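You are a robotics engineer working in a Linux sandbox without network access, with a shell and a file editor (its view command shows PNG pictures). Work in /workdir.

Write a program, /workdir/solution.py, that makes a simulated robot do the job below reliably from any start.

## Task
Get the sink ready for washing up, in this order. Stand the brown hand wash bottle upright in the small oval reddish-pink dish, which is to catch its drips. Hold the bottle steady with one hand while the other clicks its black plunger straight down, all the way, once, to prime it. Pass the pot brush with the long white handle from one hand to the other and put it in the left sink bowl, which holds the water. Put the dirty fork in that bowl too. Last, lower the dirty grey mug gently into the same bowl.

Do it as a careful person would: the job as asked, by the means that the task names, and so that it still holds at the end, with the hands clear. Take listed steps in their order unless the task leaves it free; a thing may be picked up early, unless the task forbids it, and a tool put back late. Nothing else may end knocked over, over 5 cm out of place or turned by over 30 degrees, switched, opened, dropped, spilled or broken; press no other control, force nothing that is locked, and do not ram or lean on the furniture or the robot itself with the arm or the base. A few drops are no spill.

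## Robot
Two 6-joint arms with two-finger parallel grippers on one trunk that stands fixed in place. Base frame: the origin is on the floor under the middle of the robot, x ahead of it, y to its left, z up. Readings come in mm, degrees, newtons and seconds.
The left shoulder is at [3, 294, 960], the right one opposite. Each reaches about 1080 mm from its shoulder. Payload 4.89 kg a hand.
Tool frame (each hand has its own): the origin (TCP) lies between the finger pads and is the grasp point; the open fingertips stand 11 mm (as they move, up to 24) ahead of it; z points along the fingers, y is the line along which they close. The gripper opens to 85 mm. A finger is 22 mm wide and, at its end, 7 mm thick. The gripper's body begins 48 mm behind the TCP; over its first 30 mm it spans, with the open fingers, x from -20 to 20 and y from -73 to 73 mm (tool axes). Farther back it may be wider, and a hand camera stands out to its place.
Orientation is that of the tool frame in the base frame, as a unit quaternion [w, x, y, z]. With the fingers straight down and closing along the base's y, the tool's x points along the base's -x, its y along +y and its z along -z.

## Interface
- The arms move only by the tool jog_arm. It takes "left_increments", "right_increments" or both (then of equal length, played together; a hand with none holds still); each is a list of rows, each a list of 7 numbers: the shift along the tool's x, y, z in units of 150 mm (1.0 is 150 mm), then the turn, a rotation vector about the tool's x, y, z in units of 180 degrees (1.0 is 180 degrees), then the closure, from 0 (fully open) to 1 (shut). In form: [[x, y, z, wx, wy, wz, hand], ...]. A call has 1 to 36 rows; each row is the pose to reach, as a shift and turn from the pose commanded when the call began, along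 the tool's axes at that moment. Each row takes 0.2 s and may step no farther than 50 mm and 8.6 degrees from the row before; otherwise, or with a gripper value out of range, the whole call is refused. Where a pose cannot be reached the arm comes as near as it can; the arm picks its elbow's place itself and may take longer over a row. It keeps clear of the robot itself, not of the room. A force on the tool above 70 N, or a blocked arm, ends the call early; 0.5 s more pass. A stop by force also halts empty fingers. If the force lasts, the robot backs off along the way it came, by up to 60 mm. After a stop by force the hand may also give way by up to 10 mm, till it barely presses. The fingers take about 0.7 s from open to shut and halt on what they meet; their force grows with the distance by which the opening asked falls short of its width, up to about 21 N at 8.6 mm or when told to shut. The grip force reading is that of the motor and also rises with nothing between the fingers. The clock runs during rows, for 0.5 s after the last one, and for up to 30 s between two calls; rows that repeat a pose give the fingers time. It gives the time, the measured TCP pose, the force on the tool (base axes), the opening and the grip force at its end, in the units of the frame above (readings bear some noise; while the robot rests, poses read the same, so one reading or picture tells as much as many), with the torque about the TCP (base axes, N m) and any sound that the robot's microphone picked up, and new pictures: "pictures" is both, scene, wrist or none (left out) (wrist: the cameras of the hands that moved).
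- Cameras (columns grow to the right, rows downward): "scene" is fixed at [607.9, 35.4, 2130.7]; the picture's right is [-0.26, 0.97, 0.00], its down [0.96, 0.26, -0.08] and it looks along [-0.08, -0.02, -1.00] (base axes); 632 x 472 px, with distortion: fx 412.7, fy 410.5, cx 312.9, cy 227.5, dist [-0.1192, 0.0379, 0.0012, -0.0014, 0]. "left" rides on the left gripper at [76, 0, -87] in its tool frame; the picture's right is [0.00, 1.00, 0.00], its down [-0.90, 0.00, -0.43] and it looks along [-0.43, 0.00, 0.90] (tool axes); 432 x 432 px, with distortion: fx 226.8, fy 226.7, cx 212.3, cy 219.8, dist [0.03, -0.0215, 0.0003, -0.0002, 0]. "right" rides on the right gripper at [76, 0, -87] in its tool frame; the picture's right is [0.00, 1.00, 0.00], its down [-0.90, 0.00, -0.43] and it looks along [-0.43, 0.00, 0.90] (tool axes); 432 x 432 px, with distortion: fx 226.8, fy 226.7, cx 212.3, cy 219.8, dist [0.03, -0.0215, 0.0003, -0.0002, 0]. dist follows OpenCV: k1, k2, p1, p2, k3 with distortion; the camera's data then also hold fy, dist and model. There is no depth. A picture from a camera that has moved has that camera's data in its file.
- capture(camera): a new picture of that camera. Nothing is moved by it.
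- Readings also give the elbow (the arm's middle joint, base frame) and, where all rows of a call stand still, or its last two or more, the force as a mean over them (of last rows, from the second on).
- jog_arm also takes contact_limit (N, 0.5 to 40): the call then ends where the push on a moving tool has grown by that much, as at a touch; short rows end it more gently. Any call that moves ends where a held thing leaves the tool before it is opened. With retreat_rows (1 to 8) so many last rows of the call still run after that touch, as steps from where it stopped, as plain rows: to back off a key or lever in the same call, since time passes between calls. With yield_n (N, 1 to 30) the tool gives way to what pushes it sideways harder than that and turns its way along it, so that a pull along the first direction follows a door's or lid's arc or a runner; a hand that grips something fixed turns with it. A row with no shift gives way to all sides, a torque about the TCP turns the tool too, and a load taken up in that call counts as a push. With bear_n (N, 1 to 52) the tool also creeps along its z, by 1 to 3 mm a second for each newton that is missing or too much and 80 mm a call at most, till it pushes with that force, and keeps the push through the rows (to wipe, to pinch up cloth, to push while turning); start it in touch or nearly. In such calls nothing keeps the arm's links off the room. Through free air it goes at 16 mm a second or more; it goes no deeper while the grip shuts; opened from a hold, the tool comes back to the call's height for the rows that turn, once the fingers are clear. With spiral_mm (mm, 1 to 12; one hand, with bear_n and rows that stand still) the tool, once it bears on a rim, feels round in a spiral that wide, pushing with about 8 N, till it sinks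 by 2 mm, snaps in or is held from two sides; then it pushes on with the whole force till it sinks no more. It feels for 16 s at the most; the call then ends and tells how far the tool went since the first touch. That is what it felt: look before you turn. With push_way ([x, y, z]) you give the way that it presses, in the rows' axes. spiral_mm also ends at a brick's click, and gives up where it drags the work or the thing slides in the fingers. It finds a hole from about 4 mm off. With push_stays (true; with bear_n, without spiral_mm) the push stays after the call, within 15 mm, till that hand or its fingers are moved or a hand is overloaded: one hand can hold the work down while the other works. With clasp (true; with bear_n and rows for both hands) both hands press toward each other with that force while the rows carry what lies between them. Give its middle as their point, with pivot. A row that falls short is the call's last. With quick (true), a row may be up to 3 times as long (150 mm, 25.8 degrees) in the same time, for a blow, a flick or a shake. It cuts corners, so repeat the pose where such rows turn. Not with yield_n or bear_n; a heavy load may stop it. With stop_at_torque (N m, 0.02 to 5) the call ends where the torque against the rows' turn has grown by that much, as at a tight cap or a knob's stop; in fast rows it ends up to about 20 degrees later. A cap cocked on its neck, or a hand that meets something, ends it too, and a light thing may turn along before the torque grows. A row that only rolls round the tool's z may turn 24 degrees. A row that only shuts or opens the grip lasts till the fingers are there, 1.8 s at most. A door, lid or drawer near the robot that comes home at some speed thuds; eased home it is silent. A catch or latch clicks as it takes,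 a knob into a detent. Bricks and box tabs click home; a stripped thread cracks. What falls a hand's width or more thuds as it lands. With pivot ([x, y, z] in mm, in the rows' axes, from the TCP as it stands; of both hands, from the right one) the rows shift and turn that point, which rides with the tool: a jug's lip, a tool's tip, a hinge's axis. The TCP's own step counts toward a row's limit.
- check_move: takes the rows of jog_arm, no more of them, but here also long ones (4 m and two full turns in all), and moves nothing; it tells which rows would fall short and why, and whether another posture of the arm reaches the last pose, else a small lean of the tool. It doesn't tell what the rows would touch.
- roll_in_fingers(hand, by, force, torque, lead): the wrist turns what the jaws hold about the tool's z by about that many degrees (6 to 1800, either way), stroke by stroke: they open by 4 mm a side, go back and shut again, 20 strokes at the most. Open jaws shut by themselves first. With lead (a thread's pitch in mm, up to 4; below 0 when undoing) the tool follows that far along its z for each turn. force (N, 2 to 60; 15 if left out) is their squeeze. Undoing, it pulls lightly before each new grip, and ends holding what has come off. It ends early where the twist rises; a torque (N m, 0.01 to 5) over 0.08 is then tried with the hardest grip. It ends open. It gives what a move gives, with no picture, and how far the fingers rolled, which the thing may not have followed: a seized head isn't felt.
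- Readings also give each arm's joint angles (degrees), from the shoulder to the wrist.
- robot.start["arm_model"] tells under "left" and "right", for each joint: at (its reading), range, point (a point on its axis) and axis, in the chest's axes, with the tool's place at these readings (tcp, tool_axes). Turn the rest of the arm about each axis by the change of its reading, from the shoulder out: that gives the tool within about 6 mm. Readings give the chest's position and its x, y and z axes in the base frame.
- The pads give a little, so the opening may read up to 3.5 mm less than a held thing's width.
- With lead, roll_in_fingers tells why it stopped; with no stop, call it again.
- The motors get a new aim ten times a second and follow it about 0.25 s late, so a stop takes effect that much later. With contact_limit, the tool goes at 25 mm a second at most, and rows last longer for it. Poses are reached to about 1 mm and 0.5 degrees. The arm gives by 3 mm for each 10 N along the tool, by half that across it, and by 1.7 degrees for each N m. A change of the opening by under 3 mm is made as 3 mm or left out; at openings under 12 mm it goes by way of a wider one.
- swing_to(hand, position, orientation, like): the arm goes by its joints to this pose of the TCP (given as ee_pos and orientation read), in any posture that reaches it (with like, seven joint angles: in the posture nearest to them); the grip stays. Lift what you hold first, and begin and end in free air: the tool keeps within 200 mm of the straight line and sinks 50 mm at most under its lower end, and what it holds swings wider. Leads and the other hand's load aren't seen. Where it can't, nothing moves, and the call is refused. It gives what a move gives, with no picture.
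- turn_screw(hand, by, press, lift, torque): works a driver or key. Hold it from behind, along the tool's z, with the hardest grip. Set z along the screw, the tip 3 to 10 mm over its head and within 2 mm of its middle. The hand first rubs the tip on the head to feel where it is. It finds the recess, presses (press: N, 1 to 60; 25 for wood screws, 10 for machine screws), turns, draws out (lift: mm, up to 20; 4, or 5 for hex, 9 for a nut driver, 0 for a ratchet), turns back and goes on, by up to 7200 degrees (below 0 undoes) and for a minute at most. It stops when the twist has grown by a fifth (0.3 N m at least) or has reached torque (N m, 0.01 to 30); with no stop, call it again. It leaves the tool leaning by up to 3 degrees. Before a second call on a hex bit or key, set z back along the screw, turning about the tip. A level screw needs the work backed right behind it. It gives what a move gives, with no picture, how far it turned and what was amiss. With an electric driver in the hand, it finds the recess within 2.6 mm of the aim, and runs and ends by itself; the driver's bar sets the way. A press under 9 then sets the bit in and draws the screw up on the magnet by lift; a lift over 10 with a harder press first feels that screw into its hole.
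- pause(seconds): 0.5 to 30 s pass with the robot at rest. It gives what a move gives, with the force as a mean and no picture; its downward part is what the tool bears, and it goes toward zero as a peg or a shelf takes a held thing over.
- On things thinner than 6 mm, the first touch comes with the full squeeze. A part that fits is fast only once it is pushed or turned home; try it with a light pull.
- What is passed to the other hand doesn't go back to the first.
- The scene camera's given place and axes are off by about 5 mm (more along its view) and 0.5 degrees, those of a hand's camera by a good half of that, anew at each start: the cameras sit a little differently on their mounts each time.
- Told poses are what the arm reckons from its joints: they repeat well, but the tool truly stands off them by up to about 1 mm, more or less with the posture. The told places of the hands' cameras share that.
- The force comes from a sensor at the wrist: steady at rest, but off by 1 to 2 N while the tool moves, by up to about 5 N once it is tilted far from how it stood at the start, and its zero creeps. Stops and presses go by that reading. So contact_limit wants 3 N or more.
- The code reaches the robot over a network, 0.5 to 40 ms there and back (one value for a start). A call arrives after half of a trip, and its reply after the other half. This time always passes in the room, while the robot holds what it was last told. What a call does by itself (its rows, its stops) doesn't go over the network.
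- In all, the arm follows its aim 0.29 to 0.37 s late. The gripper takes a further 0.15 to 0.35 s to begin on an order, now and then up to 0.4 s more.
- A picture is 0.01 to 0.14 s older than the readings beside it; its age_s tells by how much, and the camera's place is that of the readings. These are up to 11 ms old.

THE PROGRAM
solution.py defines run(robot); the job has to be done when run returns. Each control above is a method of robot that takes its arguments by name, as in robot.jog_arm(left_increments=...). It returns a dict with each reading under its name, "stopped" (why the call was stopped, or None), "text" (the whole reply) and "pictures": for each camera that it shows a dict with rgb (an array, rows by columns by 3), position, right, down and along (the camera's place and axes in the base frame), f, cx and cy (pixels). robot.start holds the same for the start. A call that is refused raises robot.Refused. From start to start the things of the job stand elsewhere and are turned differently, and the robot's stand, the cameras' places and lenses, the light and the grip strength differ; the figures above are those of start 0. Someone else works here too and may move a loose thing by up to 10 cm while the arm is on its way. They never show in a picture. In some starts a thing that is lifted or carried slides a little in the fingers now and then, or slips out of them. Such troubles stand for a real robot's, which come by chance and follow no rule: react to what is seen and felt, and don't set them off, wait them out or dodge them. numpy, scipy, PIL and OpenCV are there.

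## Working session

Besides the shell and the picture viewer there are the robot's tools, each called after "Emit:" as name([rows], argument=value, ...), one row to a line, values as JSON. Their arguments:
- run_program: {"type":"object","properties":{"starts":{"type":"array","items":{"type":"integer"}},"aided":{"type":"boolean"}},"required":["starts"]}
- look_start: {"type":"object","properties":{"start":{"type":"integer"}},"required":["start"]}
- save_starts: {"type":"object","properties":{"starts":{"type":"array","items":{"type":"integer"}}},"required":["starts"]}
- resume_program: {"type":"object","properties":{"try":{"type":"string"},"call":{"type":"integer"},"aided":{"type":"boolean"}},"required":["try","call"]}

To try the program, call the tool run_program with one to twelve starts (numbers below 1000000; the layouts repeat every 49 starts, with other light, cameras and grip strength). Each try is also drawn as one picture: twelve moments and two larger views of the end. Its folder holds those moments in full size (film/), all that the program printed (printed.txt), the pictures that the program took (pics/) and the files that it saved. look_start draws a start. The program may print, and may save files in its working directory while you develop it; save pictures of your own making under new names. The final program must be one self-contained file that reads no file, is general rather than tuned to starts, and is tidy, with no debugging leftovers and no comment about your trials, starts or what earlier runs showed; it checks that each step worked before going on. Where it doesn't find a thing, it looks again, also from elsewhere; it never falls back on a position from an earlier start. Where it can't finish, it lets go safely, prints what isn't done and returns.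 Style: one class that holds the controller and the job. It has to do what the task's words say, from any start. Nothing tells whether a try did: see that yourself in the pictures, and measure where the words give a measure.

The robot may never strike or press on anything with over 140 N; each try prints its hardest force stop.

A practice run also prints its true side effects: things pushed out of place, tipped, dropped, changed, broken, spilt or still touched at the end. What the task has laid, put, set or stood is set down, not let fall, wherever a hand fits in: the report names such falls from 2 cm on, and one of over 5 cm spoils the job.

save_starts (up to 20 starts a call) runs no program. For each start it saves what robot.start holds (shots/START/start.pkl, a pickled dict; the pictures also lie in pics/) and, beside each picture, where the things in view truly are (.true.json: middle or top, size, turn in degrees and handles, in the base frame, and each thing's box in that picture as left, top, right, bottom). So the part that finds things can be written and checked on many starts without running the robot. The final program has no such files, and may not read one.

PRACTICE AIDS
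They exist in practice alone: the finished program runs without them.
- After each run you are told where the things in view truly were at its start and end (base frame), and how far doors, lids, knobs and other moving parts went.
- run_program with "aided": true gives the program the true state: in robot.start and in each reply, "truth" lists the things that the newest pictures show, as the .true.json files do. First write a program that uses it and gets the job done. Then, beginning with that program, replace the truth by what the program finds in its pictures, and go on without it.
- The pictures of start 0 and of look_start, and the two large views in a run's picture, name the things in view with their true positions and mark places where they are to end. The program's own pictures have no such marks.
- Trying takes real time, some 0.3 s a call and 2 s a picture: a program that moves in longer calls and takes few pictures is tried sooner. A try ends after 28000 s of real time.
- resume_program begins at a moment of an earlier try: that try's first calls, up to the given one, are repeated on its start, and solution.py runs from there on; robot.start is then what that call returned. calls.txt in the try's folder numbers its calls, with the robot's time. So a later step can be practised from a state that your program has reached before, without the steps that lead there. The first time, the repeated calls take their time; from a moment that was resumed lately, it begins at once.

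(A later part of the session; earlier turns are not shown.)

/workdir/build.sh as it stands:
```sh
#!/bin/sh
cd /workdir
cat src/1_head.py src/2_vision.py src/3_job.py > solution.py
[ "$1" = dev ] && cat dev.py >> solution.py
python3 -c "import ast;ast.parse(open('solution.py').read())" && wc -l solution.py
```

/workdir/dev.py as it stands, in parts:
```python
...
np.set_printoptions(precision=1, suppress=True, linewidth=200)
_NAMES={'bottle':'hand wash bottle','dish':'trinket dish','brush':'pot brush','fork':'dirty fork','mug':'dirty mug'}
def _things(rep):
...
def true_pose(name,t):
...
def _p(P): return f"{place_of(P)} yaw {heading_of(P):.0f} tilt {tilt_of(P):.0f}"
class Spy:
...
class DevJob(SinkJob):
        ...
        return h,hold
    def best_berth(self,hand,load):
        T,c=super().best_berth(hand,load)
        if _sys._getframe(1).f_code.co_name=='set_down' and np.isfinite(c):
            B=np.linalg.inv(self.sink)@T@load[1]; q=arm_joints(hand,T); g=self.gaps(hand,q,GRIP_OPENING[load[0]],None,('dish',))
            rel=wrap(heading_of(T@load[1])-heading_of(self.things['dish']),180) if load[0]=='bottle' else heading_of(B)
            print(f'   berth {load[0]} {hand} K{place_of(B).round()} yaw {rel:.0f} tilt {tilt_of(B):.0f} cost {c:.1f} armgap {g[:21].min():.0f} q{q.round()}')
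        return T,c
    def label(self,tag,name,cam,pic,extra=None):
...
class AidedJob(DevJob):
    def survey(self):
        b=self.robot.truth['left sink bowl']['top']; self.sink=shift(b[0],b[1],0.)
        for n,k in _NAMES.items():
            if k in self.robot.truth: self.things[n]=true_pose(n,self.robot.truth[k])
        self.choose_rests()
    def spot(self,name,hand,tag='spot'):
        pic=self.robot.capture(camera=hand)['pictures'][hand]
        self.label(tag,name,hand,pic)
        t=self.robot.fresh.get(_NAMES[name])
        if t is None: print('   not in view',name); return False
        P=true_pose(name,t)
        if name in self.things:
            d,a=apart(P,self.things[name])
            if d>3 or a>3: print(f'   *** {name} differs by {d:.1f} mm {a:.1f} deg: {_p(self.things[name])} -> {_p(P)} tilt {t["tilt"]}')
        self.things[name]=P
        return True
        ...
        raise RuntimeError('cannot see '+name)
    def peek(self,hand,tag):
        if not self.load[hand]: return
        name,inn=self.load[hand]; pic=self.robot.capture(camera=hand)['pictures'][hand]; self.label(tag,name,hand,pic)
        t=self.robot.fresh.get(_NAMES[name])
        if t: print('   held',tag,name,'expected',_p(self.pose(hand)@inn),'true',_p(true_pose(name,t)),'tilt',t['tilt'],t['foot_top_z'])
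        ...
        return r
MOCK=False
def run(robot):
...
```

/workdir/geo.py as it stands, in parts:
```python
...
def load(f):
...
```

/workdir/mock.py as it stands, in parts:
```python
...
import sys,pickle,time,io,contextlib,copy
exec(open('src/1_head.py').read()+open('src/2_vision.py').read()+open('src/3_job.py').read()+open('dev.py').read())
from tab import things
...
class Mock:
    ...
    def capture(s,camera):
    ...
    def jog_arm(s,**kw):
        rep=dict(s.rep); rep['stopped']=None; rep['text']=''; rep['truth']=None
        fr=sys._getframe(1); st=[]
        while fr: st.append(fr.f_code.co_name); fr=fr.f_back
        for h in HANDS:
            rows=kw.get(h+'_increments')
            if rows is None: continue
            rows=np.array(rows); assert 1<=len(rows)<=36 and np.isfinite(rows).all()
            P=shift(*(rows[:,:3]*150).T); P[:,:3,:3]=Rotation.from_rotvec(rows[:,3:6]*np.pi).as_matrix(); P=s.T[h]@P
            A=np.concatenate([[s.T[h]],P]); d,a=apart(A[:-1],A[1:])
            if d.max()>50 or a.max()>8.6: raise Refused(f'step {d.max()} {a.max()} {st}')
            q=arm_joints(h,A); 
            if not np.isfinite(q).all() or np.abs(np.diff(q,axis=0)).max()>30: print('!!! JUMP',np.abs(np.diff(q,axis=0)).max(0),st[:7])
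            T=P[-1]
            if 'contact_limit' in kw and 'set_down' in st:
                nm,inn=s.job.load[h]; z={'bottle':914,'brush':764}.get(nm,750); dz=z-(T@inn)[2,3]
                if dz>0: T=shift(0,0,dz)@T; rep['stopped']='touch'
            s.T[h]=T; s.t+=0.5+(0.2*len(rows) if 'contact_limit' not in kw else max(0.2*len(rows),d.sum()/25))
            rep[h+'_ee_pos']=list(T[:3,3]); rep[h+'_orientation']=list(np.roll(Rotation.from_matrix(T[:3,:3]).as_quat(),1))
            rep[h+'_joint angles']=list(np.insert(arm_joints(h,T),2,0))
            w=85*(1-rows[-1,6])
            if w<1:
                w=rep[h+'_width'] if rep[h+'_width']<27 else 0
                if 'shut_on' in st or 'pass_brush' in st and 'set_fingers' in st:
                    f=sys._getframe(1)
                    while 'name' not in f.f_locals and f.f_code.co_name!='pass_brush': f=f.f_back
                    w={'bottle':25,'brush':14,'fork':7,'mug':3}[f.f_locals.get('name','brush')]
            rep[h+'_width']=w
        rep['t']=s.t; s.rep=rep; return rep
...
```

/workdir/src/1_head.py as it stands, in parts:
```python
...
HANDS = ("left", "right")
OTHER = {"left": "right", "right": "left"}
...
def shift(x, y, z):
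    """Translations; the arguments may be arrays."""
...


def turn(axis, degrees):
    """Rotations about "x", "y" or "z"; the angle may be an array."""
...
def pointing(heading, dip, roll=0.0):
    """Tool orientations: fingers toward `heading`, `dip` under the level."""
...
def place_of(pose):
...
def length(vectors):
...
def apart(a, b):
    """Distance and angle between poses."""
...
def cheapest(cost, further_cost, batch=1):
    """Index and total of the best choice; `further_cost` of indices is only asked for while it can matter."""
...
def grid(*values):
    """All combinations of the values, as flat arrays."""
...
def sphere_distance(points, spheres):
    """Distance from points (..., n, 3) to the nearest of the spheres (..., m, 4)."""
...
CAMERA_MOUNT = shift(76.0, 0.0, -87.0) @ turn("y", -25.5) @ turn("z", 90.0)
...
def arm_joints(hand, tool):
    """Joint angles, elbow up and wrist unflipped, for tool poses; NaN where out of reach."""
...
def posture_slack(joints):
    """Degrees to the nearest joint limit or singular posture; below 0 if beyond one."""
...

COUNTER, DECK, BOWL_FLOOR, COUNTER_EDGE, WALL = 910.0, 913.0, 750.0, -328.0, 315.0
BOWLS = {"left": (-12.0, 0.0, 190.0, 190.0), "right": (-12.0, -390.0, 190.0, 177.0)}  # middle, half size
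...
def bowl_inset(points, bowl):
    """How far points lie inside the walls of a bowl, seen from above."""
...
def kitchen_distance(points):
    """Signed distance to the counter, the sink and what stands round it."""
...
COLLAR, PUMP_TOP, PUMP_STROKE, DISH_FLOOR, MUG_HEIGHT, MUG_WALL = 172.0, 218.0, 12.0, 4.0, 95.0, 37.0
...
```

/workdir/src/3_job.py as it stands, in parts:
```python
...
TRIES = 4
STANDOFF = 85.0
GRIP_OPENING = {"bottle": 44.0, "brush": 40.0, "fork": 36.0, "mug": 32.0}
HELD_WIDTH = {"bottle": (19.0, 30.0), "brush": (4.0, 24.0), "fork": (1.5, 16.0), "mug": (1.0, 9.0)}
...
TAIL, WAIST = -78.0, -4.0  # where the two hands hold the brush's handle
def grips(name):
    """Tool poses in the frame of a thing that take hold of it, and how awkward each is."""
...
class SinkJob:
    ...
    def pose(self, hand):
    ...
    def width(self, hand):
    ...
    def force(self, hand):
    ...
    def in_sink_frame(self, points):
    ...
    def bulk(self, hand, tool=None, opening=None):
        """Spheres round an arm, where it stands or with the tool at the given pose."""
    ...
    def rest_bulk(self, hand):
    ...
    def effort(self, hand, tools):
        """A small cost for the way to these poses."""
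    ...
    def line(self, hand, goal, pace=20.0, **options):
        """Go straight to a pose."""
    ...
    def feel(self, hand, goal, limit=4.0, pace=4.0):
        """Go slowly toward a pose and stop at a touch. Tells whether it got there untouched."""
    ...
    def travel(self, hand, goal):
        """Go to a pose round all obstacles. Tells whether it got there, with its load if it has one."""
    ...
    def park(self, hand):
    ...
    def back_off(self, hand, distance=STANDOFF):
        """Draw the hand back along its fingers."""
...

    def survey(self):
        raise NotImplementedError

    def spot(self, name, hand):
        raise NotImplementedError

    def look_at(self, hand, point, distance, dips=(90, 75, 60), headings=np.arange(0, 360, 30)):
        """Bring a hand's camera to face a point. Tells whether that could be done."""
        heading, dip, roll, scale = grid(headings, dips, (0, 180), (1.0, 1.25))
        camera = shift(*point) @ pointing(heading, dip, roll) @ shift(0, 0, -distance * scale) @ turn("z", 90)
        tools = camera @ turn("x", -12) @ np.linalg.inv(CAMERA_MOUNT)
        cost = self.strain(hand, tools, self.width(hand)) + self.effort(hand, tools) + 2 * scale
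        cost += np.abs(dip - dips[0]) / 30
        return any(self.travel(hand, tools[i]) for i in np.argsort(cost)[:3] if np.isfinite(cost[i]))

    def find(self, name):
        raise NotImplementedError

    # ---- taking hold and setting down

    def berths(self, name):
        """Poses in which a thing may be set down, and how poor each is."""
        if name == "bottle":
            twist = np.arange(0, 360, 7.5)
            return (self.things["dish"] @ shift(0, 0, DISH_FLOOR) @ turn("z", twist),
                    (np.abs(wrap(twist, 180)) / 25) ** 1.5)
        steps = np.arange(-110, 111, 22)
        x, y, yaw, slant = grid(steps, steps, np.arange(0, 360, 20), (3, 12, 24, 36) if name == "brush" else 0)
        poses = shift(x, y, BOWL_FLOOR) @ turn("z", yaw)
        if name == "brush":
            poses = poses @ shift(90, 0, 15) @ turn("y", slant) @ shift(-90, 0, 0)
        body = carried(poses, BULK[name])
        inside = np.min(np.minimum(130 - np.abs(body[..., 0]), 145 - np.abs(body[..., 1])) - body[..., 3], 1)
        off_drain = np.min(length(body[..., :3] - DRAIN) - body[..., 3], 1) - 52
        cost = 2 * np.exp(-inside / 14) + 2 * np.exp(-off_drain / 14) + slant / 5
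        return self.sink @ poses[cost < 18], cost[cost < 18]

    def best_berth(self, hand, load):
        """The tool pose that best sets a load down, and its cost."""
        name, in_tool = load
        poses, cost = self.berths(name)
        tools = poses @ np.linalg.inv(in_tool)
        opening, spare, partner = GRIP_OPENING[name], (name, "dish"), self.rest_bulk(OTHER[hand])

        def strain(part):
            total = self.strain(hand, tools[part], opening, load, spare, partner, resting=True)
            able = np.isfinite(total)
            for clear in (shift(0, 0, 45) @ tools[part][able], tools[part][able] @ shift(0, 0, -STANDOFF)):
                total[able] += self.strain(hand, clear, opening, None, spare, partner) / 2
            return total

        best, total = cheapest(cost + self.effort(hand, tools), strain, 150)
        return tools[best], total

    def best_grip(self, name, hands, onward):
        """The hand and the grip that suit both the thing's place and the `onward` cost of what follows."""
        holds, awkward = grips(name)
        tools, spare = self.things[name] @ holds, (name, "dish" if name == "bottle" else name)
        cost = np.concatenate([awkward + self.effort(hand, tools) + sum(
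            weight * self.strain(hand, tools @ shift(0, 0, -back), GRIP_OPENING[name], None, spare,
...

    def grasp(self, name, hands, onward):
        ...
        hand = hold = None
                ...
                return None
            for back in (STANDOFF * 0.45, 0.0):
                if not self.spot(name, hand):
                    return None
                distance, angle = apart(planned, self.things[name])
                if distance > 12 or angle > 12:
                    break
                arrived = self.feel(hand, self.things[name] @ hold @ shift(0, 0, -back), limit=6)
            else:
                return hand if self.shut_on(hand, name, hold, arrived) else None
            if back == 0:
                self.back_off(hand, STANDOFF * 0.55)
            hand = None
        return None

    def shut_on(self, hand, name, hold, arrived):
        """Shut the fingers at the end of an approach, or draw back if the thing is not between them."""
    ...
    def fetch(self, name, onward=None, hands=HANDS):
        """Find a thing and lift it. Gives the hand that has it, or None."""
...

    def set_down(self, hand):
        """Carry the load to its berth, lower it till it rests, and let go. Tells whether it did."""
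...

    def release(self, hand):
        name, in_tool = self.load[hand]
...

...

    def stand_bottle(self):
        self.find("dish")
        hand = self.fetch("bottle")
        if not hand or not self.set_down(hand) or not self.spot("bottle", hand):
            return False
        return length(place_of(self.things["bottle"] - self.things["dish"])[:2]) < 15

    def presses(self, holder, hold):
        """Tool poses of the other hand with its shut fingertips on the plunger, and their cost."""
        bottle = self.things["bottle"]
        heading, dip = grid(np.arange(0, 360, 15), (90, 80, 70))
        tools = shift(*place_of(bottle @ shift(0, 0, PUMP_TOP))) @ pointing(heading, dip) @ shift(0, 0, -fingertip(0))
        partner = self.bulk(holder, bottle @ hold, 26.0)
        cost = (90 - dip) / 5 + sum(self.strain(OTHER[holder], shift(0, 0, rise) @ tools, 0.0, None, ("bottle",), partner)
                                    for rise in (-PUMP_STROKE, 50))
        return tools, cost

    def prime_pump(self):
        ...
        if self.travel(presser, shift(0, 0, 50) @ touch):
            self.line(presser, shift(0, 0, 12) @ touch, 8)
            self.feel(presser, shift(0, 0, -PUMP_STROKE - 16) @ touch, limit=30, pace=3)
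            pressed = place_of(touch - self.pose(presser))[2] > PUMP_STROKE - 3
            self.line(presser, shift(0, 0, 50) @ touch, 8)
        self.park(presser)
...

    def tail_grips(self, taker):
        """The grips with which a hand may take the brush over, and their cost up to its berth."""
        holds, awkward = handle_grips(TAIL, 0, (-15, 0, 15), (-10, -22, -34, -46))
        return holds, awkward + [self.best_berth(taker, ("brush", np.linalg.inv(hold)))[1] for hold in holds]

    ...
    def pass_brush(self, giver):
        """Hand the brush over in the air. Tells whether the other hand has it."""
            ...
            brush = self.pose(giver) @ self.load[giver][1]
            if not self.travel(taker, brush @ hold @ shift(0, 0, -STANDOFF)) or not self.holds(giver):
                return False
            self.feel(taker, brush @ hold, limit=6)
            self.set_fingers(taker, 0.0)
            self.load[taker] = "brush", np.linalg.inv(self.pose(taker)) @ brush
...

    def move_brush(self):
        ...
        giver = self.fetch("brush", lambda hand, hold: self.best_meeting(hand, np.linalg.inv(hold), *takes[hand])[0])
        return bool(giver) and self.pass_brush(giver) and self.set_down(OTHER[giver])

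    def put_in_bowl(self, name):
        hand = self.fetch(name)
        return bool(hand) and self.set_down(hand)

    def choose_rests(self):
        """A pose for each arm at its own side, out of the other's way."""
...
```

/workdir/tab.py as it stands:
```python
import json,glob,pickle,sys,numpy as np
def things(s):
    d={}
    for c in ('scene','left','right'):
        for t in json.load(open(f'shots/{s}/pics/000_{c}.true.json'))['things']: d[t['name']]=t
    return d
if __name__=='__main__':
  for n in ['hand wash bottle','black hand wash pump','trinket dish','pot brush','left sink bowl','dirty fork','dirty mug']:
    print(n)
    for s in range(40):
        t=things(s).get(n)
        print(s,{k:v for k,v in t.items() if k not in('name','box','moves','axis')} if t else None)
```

View /workdir/v/a.png

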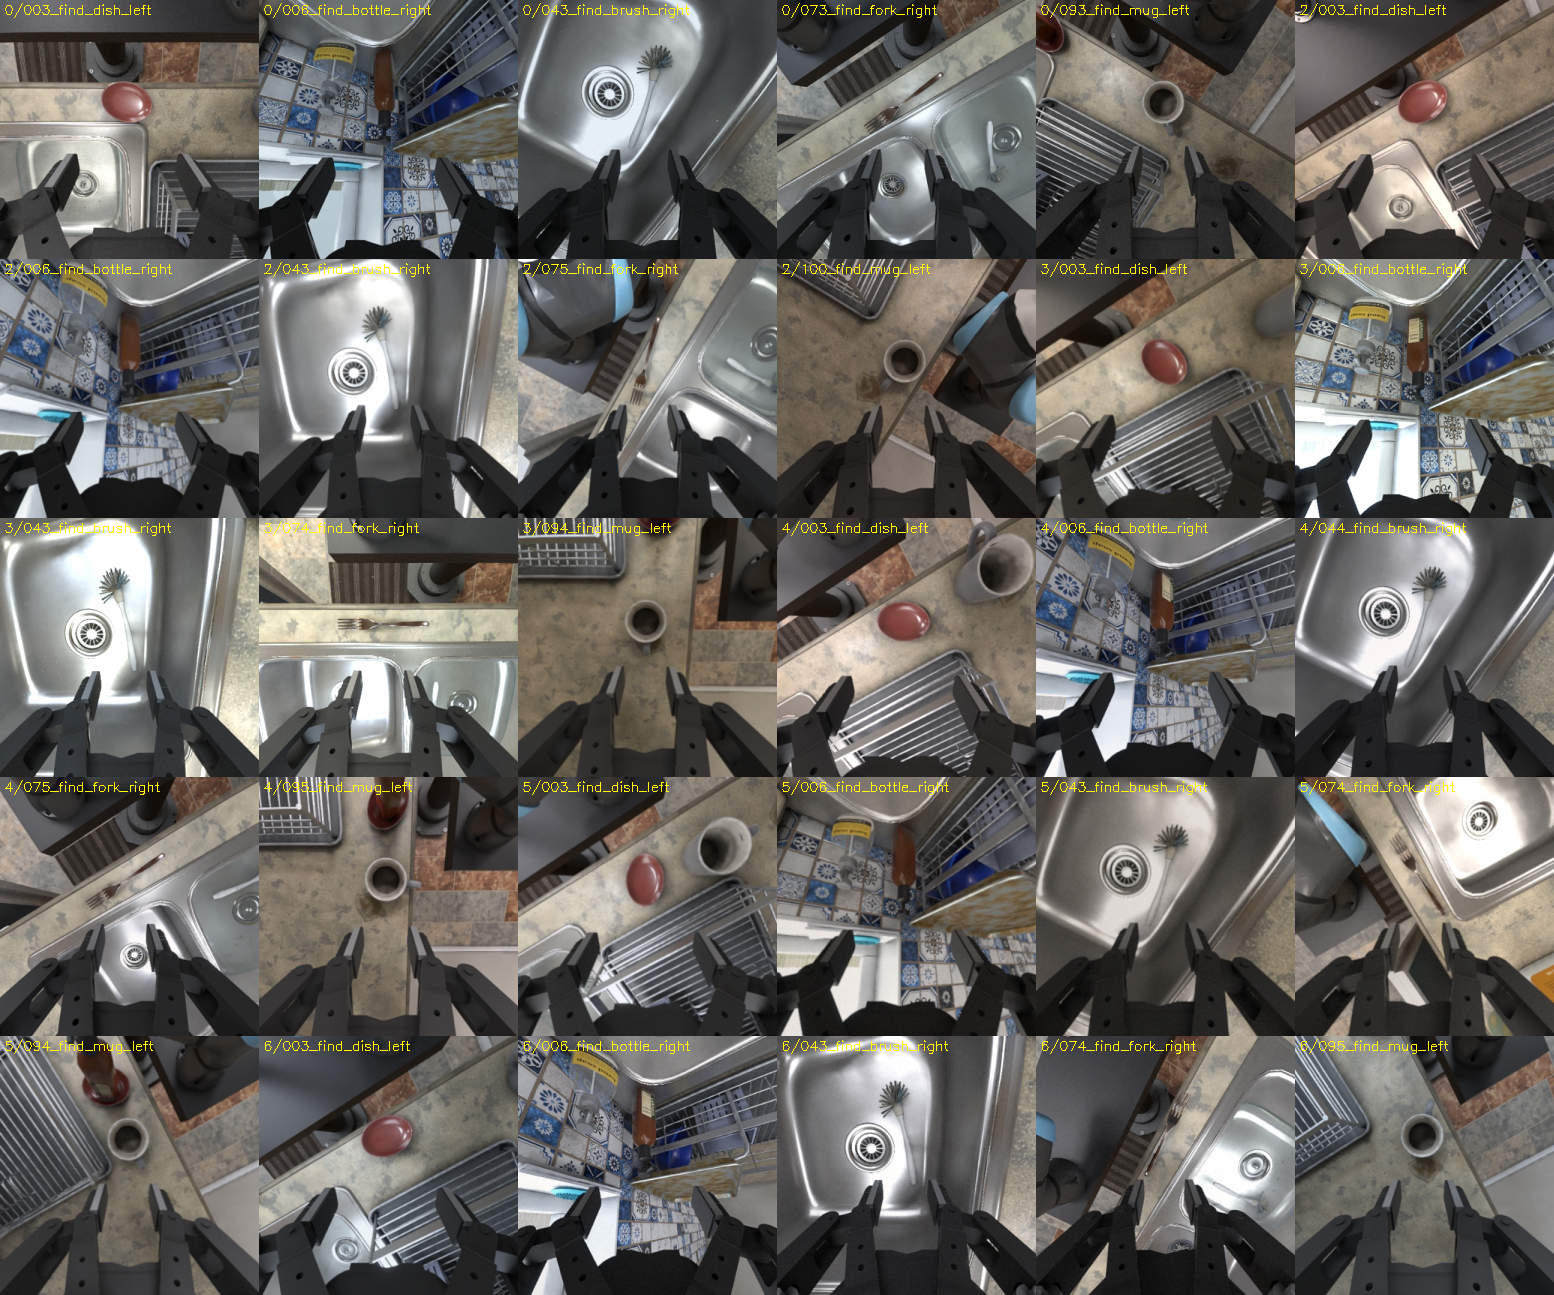

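```bash
cd /workdir && cp src/3_job.py v/3_job_ctx2.py && python3 - <<'EOF'
import re
s=open('src/3_job.py').read()

# --- looking
a=s.index("    def survey(self):"); b=s.index("    # ---- taking hold")
s=s[:a]+'''    def survey(self):
        raise NotImplementedError

    def spot(self, name, camera):
        raise NotImplementedError

    def inspect(self, hand, cameras):
        raise NotImplementedError

    def look_at(self, hand, point, distance, dips=(90, 75, 60)):
        """Bring a hand's camera to face a point with nothing in between. Tells whether that could be done."""
        heading, dip, roll, scale = grid(np.arange(0, 360, 20), dips, (0, 180), (1.0, 1.25))
        camera = shift(*point) @ pointing(heading, dip, roll) @ shift(0, 0, -distance * scale) @ turn("z", 90)
        tools = camera @ turn("x", -12) @ np.linalg.inv(CAMERA_MOUNT)
        sight = np.linspace(point, place_of(camera), 9, axis=1)[:, 2:]
        free = np.minimum(kitchen_distance(self.in_sink_frame(sight)),
                          sphere_distance(sight, self.bulk(OTHER[hand], opening=self.width(OTHER[hand]))))
        cost = self.strain(hand, tools, self.width(hand)) + self.effort(hand, tools) + 2 * scale
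        cost += np.abs(dip - dips[0]) / 30 + 4 * np.exp(-np.maximum(free.min(1), -20) / 20)
        return any(self.travel(hand, tools[i]) for i in np.argsort(cost)[:3] if np.isfinite(cost[i]))

    def find(self, name):
        raise NotImplementedError

'''+s[b:]

s=s.replace('''        x, y, yaw, slant = grid(steps, steps, np.arange(0, 360, 20), (3, 12, 24, 36) if name == "brush" else 0)
        poses = shift(x, y, BOWL_FLOOR) @ turn("z", yaw)
        if name == "brush":
            poses = poses @ shift(90, 0, 15) @ turn("y", slant) @ shift(-90, 0, 0)
''','''        x, y, yaw, slant = grid(steps, steps, np.arange(0, 360, 20), (0, 12, 24, 36) if name == "brush" else 0)
        height = np.maximum(WATER - 4, BOWL_FLOOR + 22 + 90 * np.sin(np.radians(slant))) if name == "brush" else BOWL_FLOOR
        poses = shift(x, y, height) @ turn("z", yaw) @ turn("y", slant)
''')

a=s.index("    def best_berth("); b=s.index("    def best_grip(")
s=s[:a]+'''    def best_berth(self, hand, load, shunned=()):
        """The tool pose that best sets a load down, unlike the shunned ones, and its cost."""
        name, in_tool = load
        poses, cost = self.berths(name)
        tools = poses @ np.linalg.inv(in_tool)
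        opening, spare, partner = GRIP_OPENING[name], (name, "dish"), self.rest_bulk(OTHER[hand])
        for tool in shunned:
            cost = np.where(apart(tools, tool)[1] < 25, np.inf, cost)

        def strain(part):
            total = self.strain(hand, tools[part], opening, load, spare, partner, resting=True)
            able = np.isfinite(total)
            for clear in (shift(0, 0, HOVER) @ tools[part][able], tools[part][able] @ shift(0, 0, -STANDOFF)):
                total[able] += self.strain(hand, clear, opening, None, spare, partner) / 2
            return total

        best, total = cheapest(cost + self.effort(hand, tools), strain, 150)
        return (None, total) if best is None else (tools[best], total)

'''+s[b:]

s=s.replace('''            for back in (STANDOFF * 0.45, 0.0):
                if not self.spot(name, hand):
                    return None
                distance, angle = apart(planned, self.things[name])
                if distance > 12 or angle > 12:
                    break
                arrived = self.feel(hand, self.things[name] @ hold @ shift(0, 0, -back), limit=6)
            else:
                return hand if self.shut_on(hand, name, hold, arrived) else None
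            if back == 0:
                self.back_off(hand, STANDOFF * 0.55)
            hand = None
''','''            for back, ahead in ((STANDOFF, STANDOFF * 0.45), (STANDOFF * 0.45, 0.0), (0.0, None)):
                seen = self.spot(name, hand)
                distance, angle = apart(planned, self.things[name])
                if not seen or distance > 12 or angle > 12:
                    break
                if ahead is None:
                    return hand if self.shut_on(hand, name, hold, arrived) else None
                arrived = self.feel(hand, self.things[name] @ hold @ shift(0, 0, -ahead), limit=6)
            if back < STANDOFF:
                self.back_off(hand, STANDOFF - back)
            if not self.spot(name, hand):
                return None
            hand = None
''')

a=s.index("    def set_down("); b=s.index("    def release(")
s=s[:a]+'''    def hover(self, hand):
        """Carry the load to just above a berth. Gives the tool's pose at that berth, or None if the load is lost."""
        name, shunned = self.load[hand][0], []
        while self.load[hand]:
            self.inspect(hand, [hand])
            goal, _ = self.best_berth(hand, self.load[hand], shunned)
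            if goal is None or len(shunned) > TRIES:
                raise RuntimeError(f"there is no place within reach for the {name}")
            if self.travel(hand, shift(0, 0, HOVER) @ goal):
                return goal
            shunned.append(goal)
        return None

    def set_down(self, hand, goal):
        """Lower the load till it rests, and let go. Tells whether it did."""
        self.inspect(hand, [hand])
        self.line(hand, shift(0, 0, HOVER - 10) @ goal, 5)
        for _ in range(3):
            self.feel(hand, shift(0, 0, 0 if self.load[hand][0] == "brush" else -12) @ goal, pace=3)
            if not self.holds(hand):
                return False
            if place_of(self.pose(hand))[2] < place_of(goal)[2] + 6:
                break
        self.release(hand)
        return True

'''+s[b:]

a=s.index("    def stand_bottle("); b=s.index("    def presses(")
s=s[:a]+'''    def stand_bottle(self):
        self.find("dish")
        hand = self.fetch("bottle")
        goal = self.hover(hand) if hand else None
        if goal is None:
            return False
        watcher = OTHER[hand]
        if self.look_at(watcher, place_of(self.things["dish"]) + [0, 0, 70], 300, (35, 50, 20)):
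            self.inspect(hand, [hand, watcher])
            self.spot("dish", watcher)
        if not self.set_down(hand, goal) or not self.spot("bottle", hand):
            return False
        self.spot("bottle", watcher)
        self.spot("dish", watcher)
        return length(place_of(self.things["bottle"] - self.things["dish"])[:2]) < 15

'''+s[b:]

s=s.replace('''            self.line(presser, shift(0, 0, 12) @ touch, 8)
            self.feel(presser, shift(0, 0, -PUMP_STROKE - 16) @ touch, limit=30, pace=3)
            pressed = place_of(touch - self.pose(presser))[2] > PUMP_STROKE - 3
''','''            self.inspect(holder, [holder, presser])
            self.line(presser, shift(0, 0, 3) @ touch, 6)
            idle = self.force(presser)
            self.play(presser, self.pose(presser)[None].repeat(15, 0), bear_n=26,
                      push_way=(-self.pose(presser)[2, :3]).tolist())
            depth = place_of(touch - self.pose(presser))[2]
            pressed = abs(depth - PUMP_STROKE) < 5 and (self.force(presser) - idle)[2] > 18
''')
s=s.replace('''            if not self.travel(taker, brush @ hold @ shift(0, 0, -STANDOFF)) or not self.holds(giver):
                return False
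''','''            if not self.travel(taker, brush @ hold @ shift(0, 0, -STANDOFF)) or not self.holds(giver):
                return False
            self.inspect(giver, HANDS)
''')
s=s.replace('''        return bool(giver) and self.pass_brush(giver) and self.set_down(OTHER[giver])

    def put_in_bowl(self, name):
        hand = self.fetch(name)
        return bool(hand) and self.set_down(hand)
''','''        return bool(giver) and self.pass_brush(giver) and self.lower_into_bowl(OTHER[giver])

    def lower_into_bowl(self, hand):
        name, goal = self.load[hand][0], self.hover(hand)
        if goal is None or not self.set_down(hand, goal):
            return False
        self.look_at(hand, place_of(self.sink) + [0, 0, WATER], 300)
        for other in ("brush", "fork", "mug"):
            if other in self.things and bowl_inset(self.in_sink_frame(place_of(self.things[other])[None]), "left") > 0:
                self.spot(other, hand)
        return True

    def put_in_bowl(self, name):
        hand = self.fetch(name)
        return bool(hand) and self.lower_into_bowl(hand)
''')
s=s.replace("STANDOFF = 85.0\n","STANDOFF, HOVER = 85.0, 45.0\n")
s=s.replace("(-10, -22, -34, -46))","(-10, -22, -34, -46, -58))")
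open('src/3_job.py','w').write(s)
h=open('src/1_head.py').read()
h=h.replace("COUNTER, DECK, BOWL_FLOOR, COUNTER_EDGE, WALL = 910.0, 913.0, 750.0, -328.0, 315.0","COUNTER, DECK, WATER, BOWL_FLOOR, COUNTER_EDGE, WALL = 910.0, 913.0, 800.0, 750.0, -328.0, 315.0")
open('src/1_head.py','w').write(h)

d=open('dev.py').read()
d=d.replace("_NAMES={","""_LOG=[]; _print=print
def print(*a,**k):
    t=' '.join(str(x) for x in a); _LOG.append(t)
    if MOCK: _print(t)
    else:
        open('log.txt','a').write(t+'\\n')
        if t.startswith(('Stopped','Not done','calls','SUM')): _print(t[:260])
_NAMES={""",1)
a=d.index("    def peek("); b=d.index("MOCK=False")
d=d[:a]+'''    def inspect(self,hand,cameras,tag='held'):
        if not self.load[hand]: return
        name,inn=self.load[hand]
        for cam in cameras:
            pic=self.robot.capture(camera=cam)['pictures'][cam]; self.label(tag,name,cam,pic,hand)
            t=self.robot.fresh.get(_NAMES[name])
            if t and not MOCK: print('   held',tag,name,'expected',_p(self.pose(hand)@inn),'true',_p(true_pose(name,t)),'tilt',t['tilt'],t['foot_top_z'])
    def holds(self,hand):
        name=self.load[hand][0]; r=super().holds(hand)
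        if not r:
            print('SUM lost',name,'call',self.robot.n,'at',_p(self.things[name]))
            for cam in (hand,'scene'):
                pic=self.robot.capture(camera=cam)['pictures'][cam]; self.label('lost',name,cam,pic,hand)
                t=self.robot.fresh.get(_NAMES[name])
                if t: print('SUM now',t['centre'],t['tilt'],t['foot_top_z']); break
        return r
    def release(self,hand):
        self.inspect(hand,[hand],'release'); super().release(hand)
    def play(self,hand,poses,**o):
        r=super().play(hand,poses,**o)
        if 'bear_n' in o:
            print(self.reading['text']); self.robot.capture(camera=OTHER[hand]); print(self.robot.fresh.get('black hand wash pump'))
        return r
'''+d[b:]
d=d.replace("        self.choose_rests()\n    def spot","""        self.choose_rests()
        for h in HANDS: self.park(h)
        self.label('survey','all','scene',self.robot.capture(camera='scene')['pictures']['scene'])
    def spot""")
d=d.replace("if _sys._getframe(1).f_code.co_name=='set_down'","if _sys._getframe(1).f_code.co_name=='hover'").replace("def best_berth(self,hand,load):\n        T,c=super().best_berth(hand,load)","def best_berth(self,hand,load,shunned=()):\n        T,c=super().best_berth(hand,load,shunned)")
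d=d.replace("if d>3 or a>3: print(f'   ***","if d>3 or a>3: print(('SUM' if d>15 and name!='brush' else '')+f'   ***")
open('dev.py','w').write(d)
m=open('mock.py').read()
m=m.replace("            s.T[h]=T; s.t+=","            if 'bear_n' in kw: T=shift(0,0,-15)@T\n            rep[h+'_contact_force']=[0,0,26*('bear_n' in kw)]\n            s.T[h]=T; s.t+=").replace("'brush':764","'brush':700")
open('mock.py','w').write(m)
EOF
grep -n "bear_n\|Fz\|F\[" runs/01[0-9]*/printed.txt | head -8; timeout 500 python3 mock.py l 0 8 10 12 36 38 1 46
```

```text
1:#1 t67.6 L play<line n4  p[ 347.5   92.8 1157.3] F[0.  0.3 0.6] M[-0.05, 0.01, 0.02] w0.0 g15.4  
3:#3 t69.9 L play n8 {'bear_n': 12} p[ 347.9   92.7 1145.6] F[-0.1  0.4  8.1] M[-0.03, -0.01, 0.0] w0.0 g11.6  
6:#5 t72.2 L play n8 {'bear_n': 20} p[ 348.1   92.3 1142.3] F[-1.7  1.8 19.2] M[0.02, 0.06, 0.01] w0.0 g11.1  
9:#7 t74.5 L play n8 {'bear_n': 30} p[ 348.2   92.3 1142.1] F[-2.4  1.8 31.3] M[0.02, 0.05, 0.01] w0.0 g11.0  
11:#9 t76.8 L play n8 {'bear_n': 40} p[ 348.1   92.5 1141.9] F[-2.8  1.3 39. ] M[-0.01, 0.04, 0.01] w0.0 g11.2  
13:#11 t79.1 L play<line n8  p[ 348.1   92.6 1152.6] F[-0.5  0.2  2.3] M[-0.02, -0.04, -0.01] w0.0 g11.4  
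16:#13 t80.5 L play<line n3  p[ 348.    92.6 1156.6] F[-0.1  0.1 -0.2] M[-0.03, -0.02, -0.01] w0.0 g15.1  
18:#15 t84.2 L play n15 {'bear_n': 30} p[ 347.9   92.5 1142. ] F[-1.5  0.2 29.5] M[-0.11, 0.09, 0.0] w0.0 g11.3  
0 sim 236s calls 137 cpu 29 bR bR bR fR mL []
12 sim 247s calls 138 cpu 32 bR bR bR fR mL ['route right margin 30 FAILED 2.4s', 'route left margin 30 FAILED 2.9s']
1 sim 254s calls 139 cpu 30 bL bR bR fR mL ['route left margin 30 FAILED 2.7s', 'route right margin 30 FAILED 3.0s']
8 sim 251s calls 140 cpu 23 bR bR bR fR mL []
10 sim 104s calls 57 cpu 6 bR bL ['route right margin 30 FAILED 2.4s', 'Stopped: no hand can get at the brush.', 'Not done: pass the brush into the left bowl; put the fork into the left bowl; lower the mug into the left bowl']
36 sim 249s calls 138 cpu 27 bR bR bR fR mL ['route right margin 30 FAILED 2.5s', 'route right margin 20 FAILED 2.5s']
38 sim 243s calls 138 cpu 30 bR bR bR fR mL ['route right margin 30 FAILED 2.2s', 'route left margin 30 FAILED 3.0s']
46 sim 240s calls 137 cpu 32 bR bR bR fR mL ['route right margin 30 FAILED 2.4s']
```

```bash
cd /workdir && cat > t9.py <<'EOF'
import sys
src=open('mock.py').read().split("if __name__")[0]; exec(src)
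m=Mock(int(sys.argv[1])); j=AidedJob(Spy(m)); m.job=j
import io,contextlib
with contextlib.redirect_stdout(io.StringIO()): j.survey()
print(place_of(j.sink),{k:place_of(v) for k,v in j.things.items()})
j.things['bottle']=j.things['dish']@shift(0,0,4)
holds,awk=grips('brush')
for h in HANDS:
    T=j.things['brush']@holds
    print(h,'grip',j.strain(h,T,40,None,('brush',),j.rest_bulk(OTHER[h])).min(),posture_slack(arm_joints(h,T)).max())
    H,c=j.tail_grips(h); print(h,'tail',c)
# any grip for left
al,roll,lean,side=grid((TAIL,),(-60,-30,0,30,60,90,-90),(-30,-45,-60,-75,-90),(0,180))
P=shift(al,0,0)@turn('x',roll)@turn('y',lean)@pointing(side,90)@shift(0,0,-12)
c=np.array([j.best_berth('left',('brush',np.linalg.inv(p)))[1] for p in P])
for i in np.argsort(c)[:8]: print(roll[i],lean[i],side[i],c[i])
EOF
timeout 550 python3 t9.py 10; grep -n "FAILED" -A1 v/mock12.txt v/mock36.txt v/mock46.txt | cut -c1-200
```

```text
[ 738. -595.    0.] {'bottle': array([1018., -398.,  913.]), 'dish': array([ 519., -195.,  910.]), 'brush': array([  740.2, -1077.9,   764. ]), 'fork': array([ 478., -791.,  910.]), 'mug': array([469.2,  52.7, 910. ])}
left grip inf -99.0
left tail [inf inf inf inf inf inf inf inf inf inf inf inf inf inf inf]
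right grip 7.478070910072807 31.51807971131089
right tail [ 3.2  5.8  7.2  8.9 10.8  2.5  4.8  6.4  8.3 10.1  3.7  5.5  7.8  9.  11. ]
-60.0 -30.0 0.0 inf
-60.0 -30.0 180.0 inf
-60.0 -45.0 0.0 inf
-60.0 -45.0 180.0 inf
-60.0 -60.0 0.0 inf
-60.0 -60.0 180.0 inf
-60.0 -75.0 0.0 inf
-60.0 -75.0 180.0 inf
v/mock12.txt:79:   route right margin 30 FAILED 2.4s
v/mock12.txt-80-#102 t183.5 R play<play<travel<hover n24  p[ 608.7 -303.5  820.8] F[0 0 0] M[0.0, 0.0, 0.0] w7 g0.0  
--
v/mock12.txt:98:   route left margin 30 FAILED 2.9s
v/mock12.txt-99-#126 t221.2 L play<play<travel<hover n26  p[ 420.2   94.5 1322.1] F[0 0 0] M[0.0, 0.0, 0.0] w3 g0.1  
--
v/mock36.txt:79:   route right margin 30 FAILED 2.5s
v/mock36.txt:80:   route right margin 20 FAILED 2.5s
v/mock36.txt-81-#102 t183.9 R play<play<travel<hover n27  p[ 660.  -361.   820.8] F[0 0 0] M[0.0, 0.0, 0.0] w7 g0.0  
--
v/mock46.txt:78:   route right margin 30 FAILED 2.4s
v/mock46.txt-79-#101 t179.6 R play<play<travel<hover n32  p[ 658.7 -203.5  820.8] F[0 0 0] M[0.0, 0.0, 0.0] w7 g0.1  
```

```bash
cd /workdir && ./build.sh dev
```

```text
1008 solution.py
```

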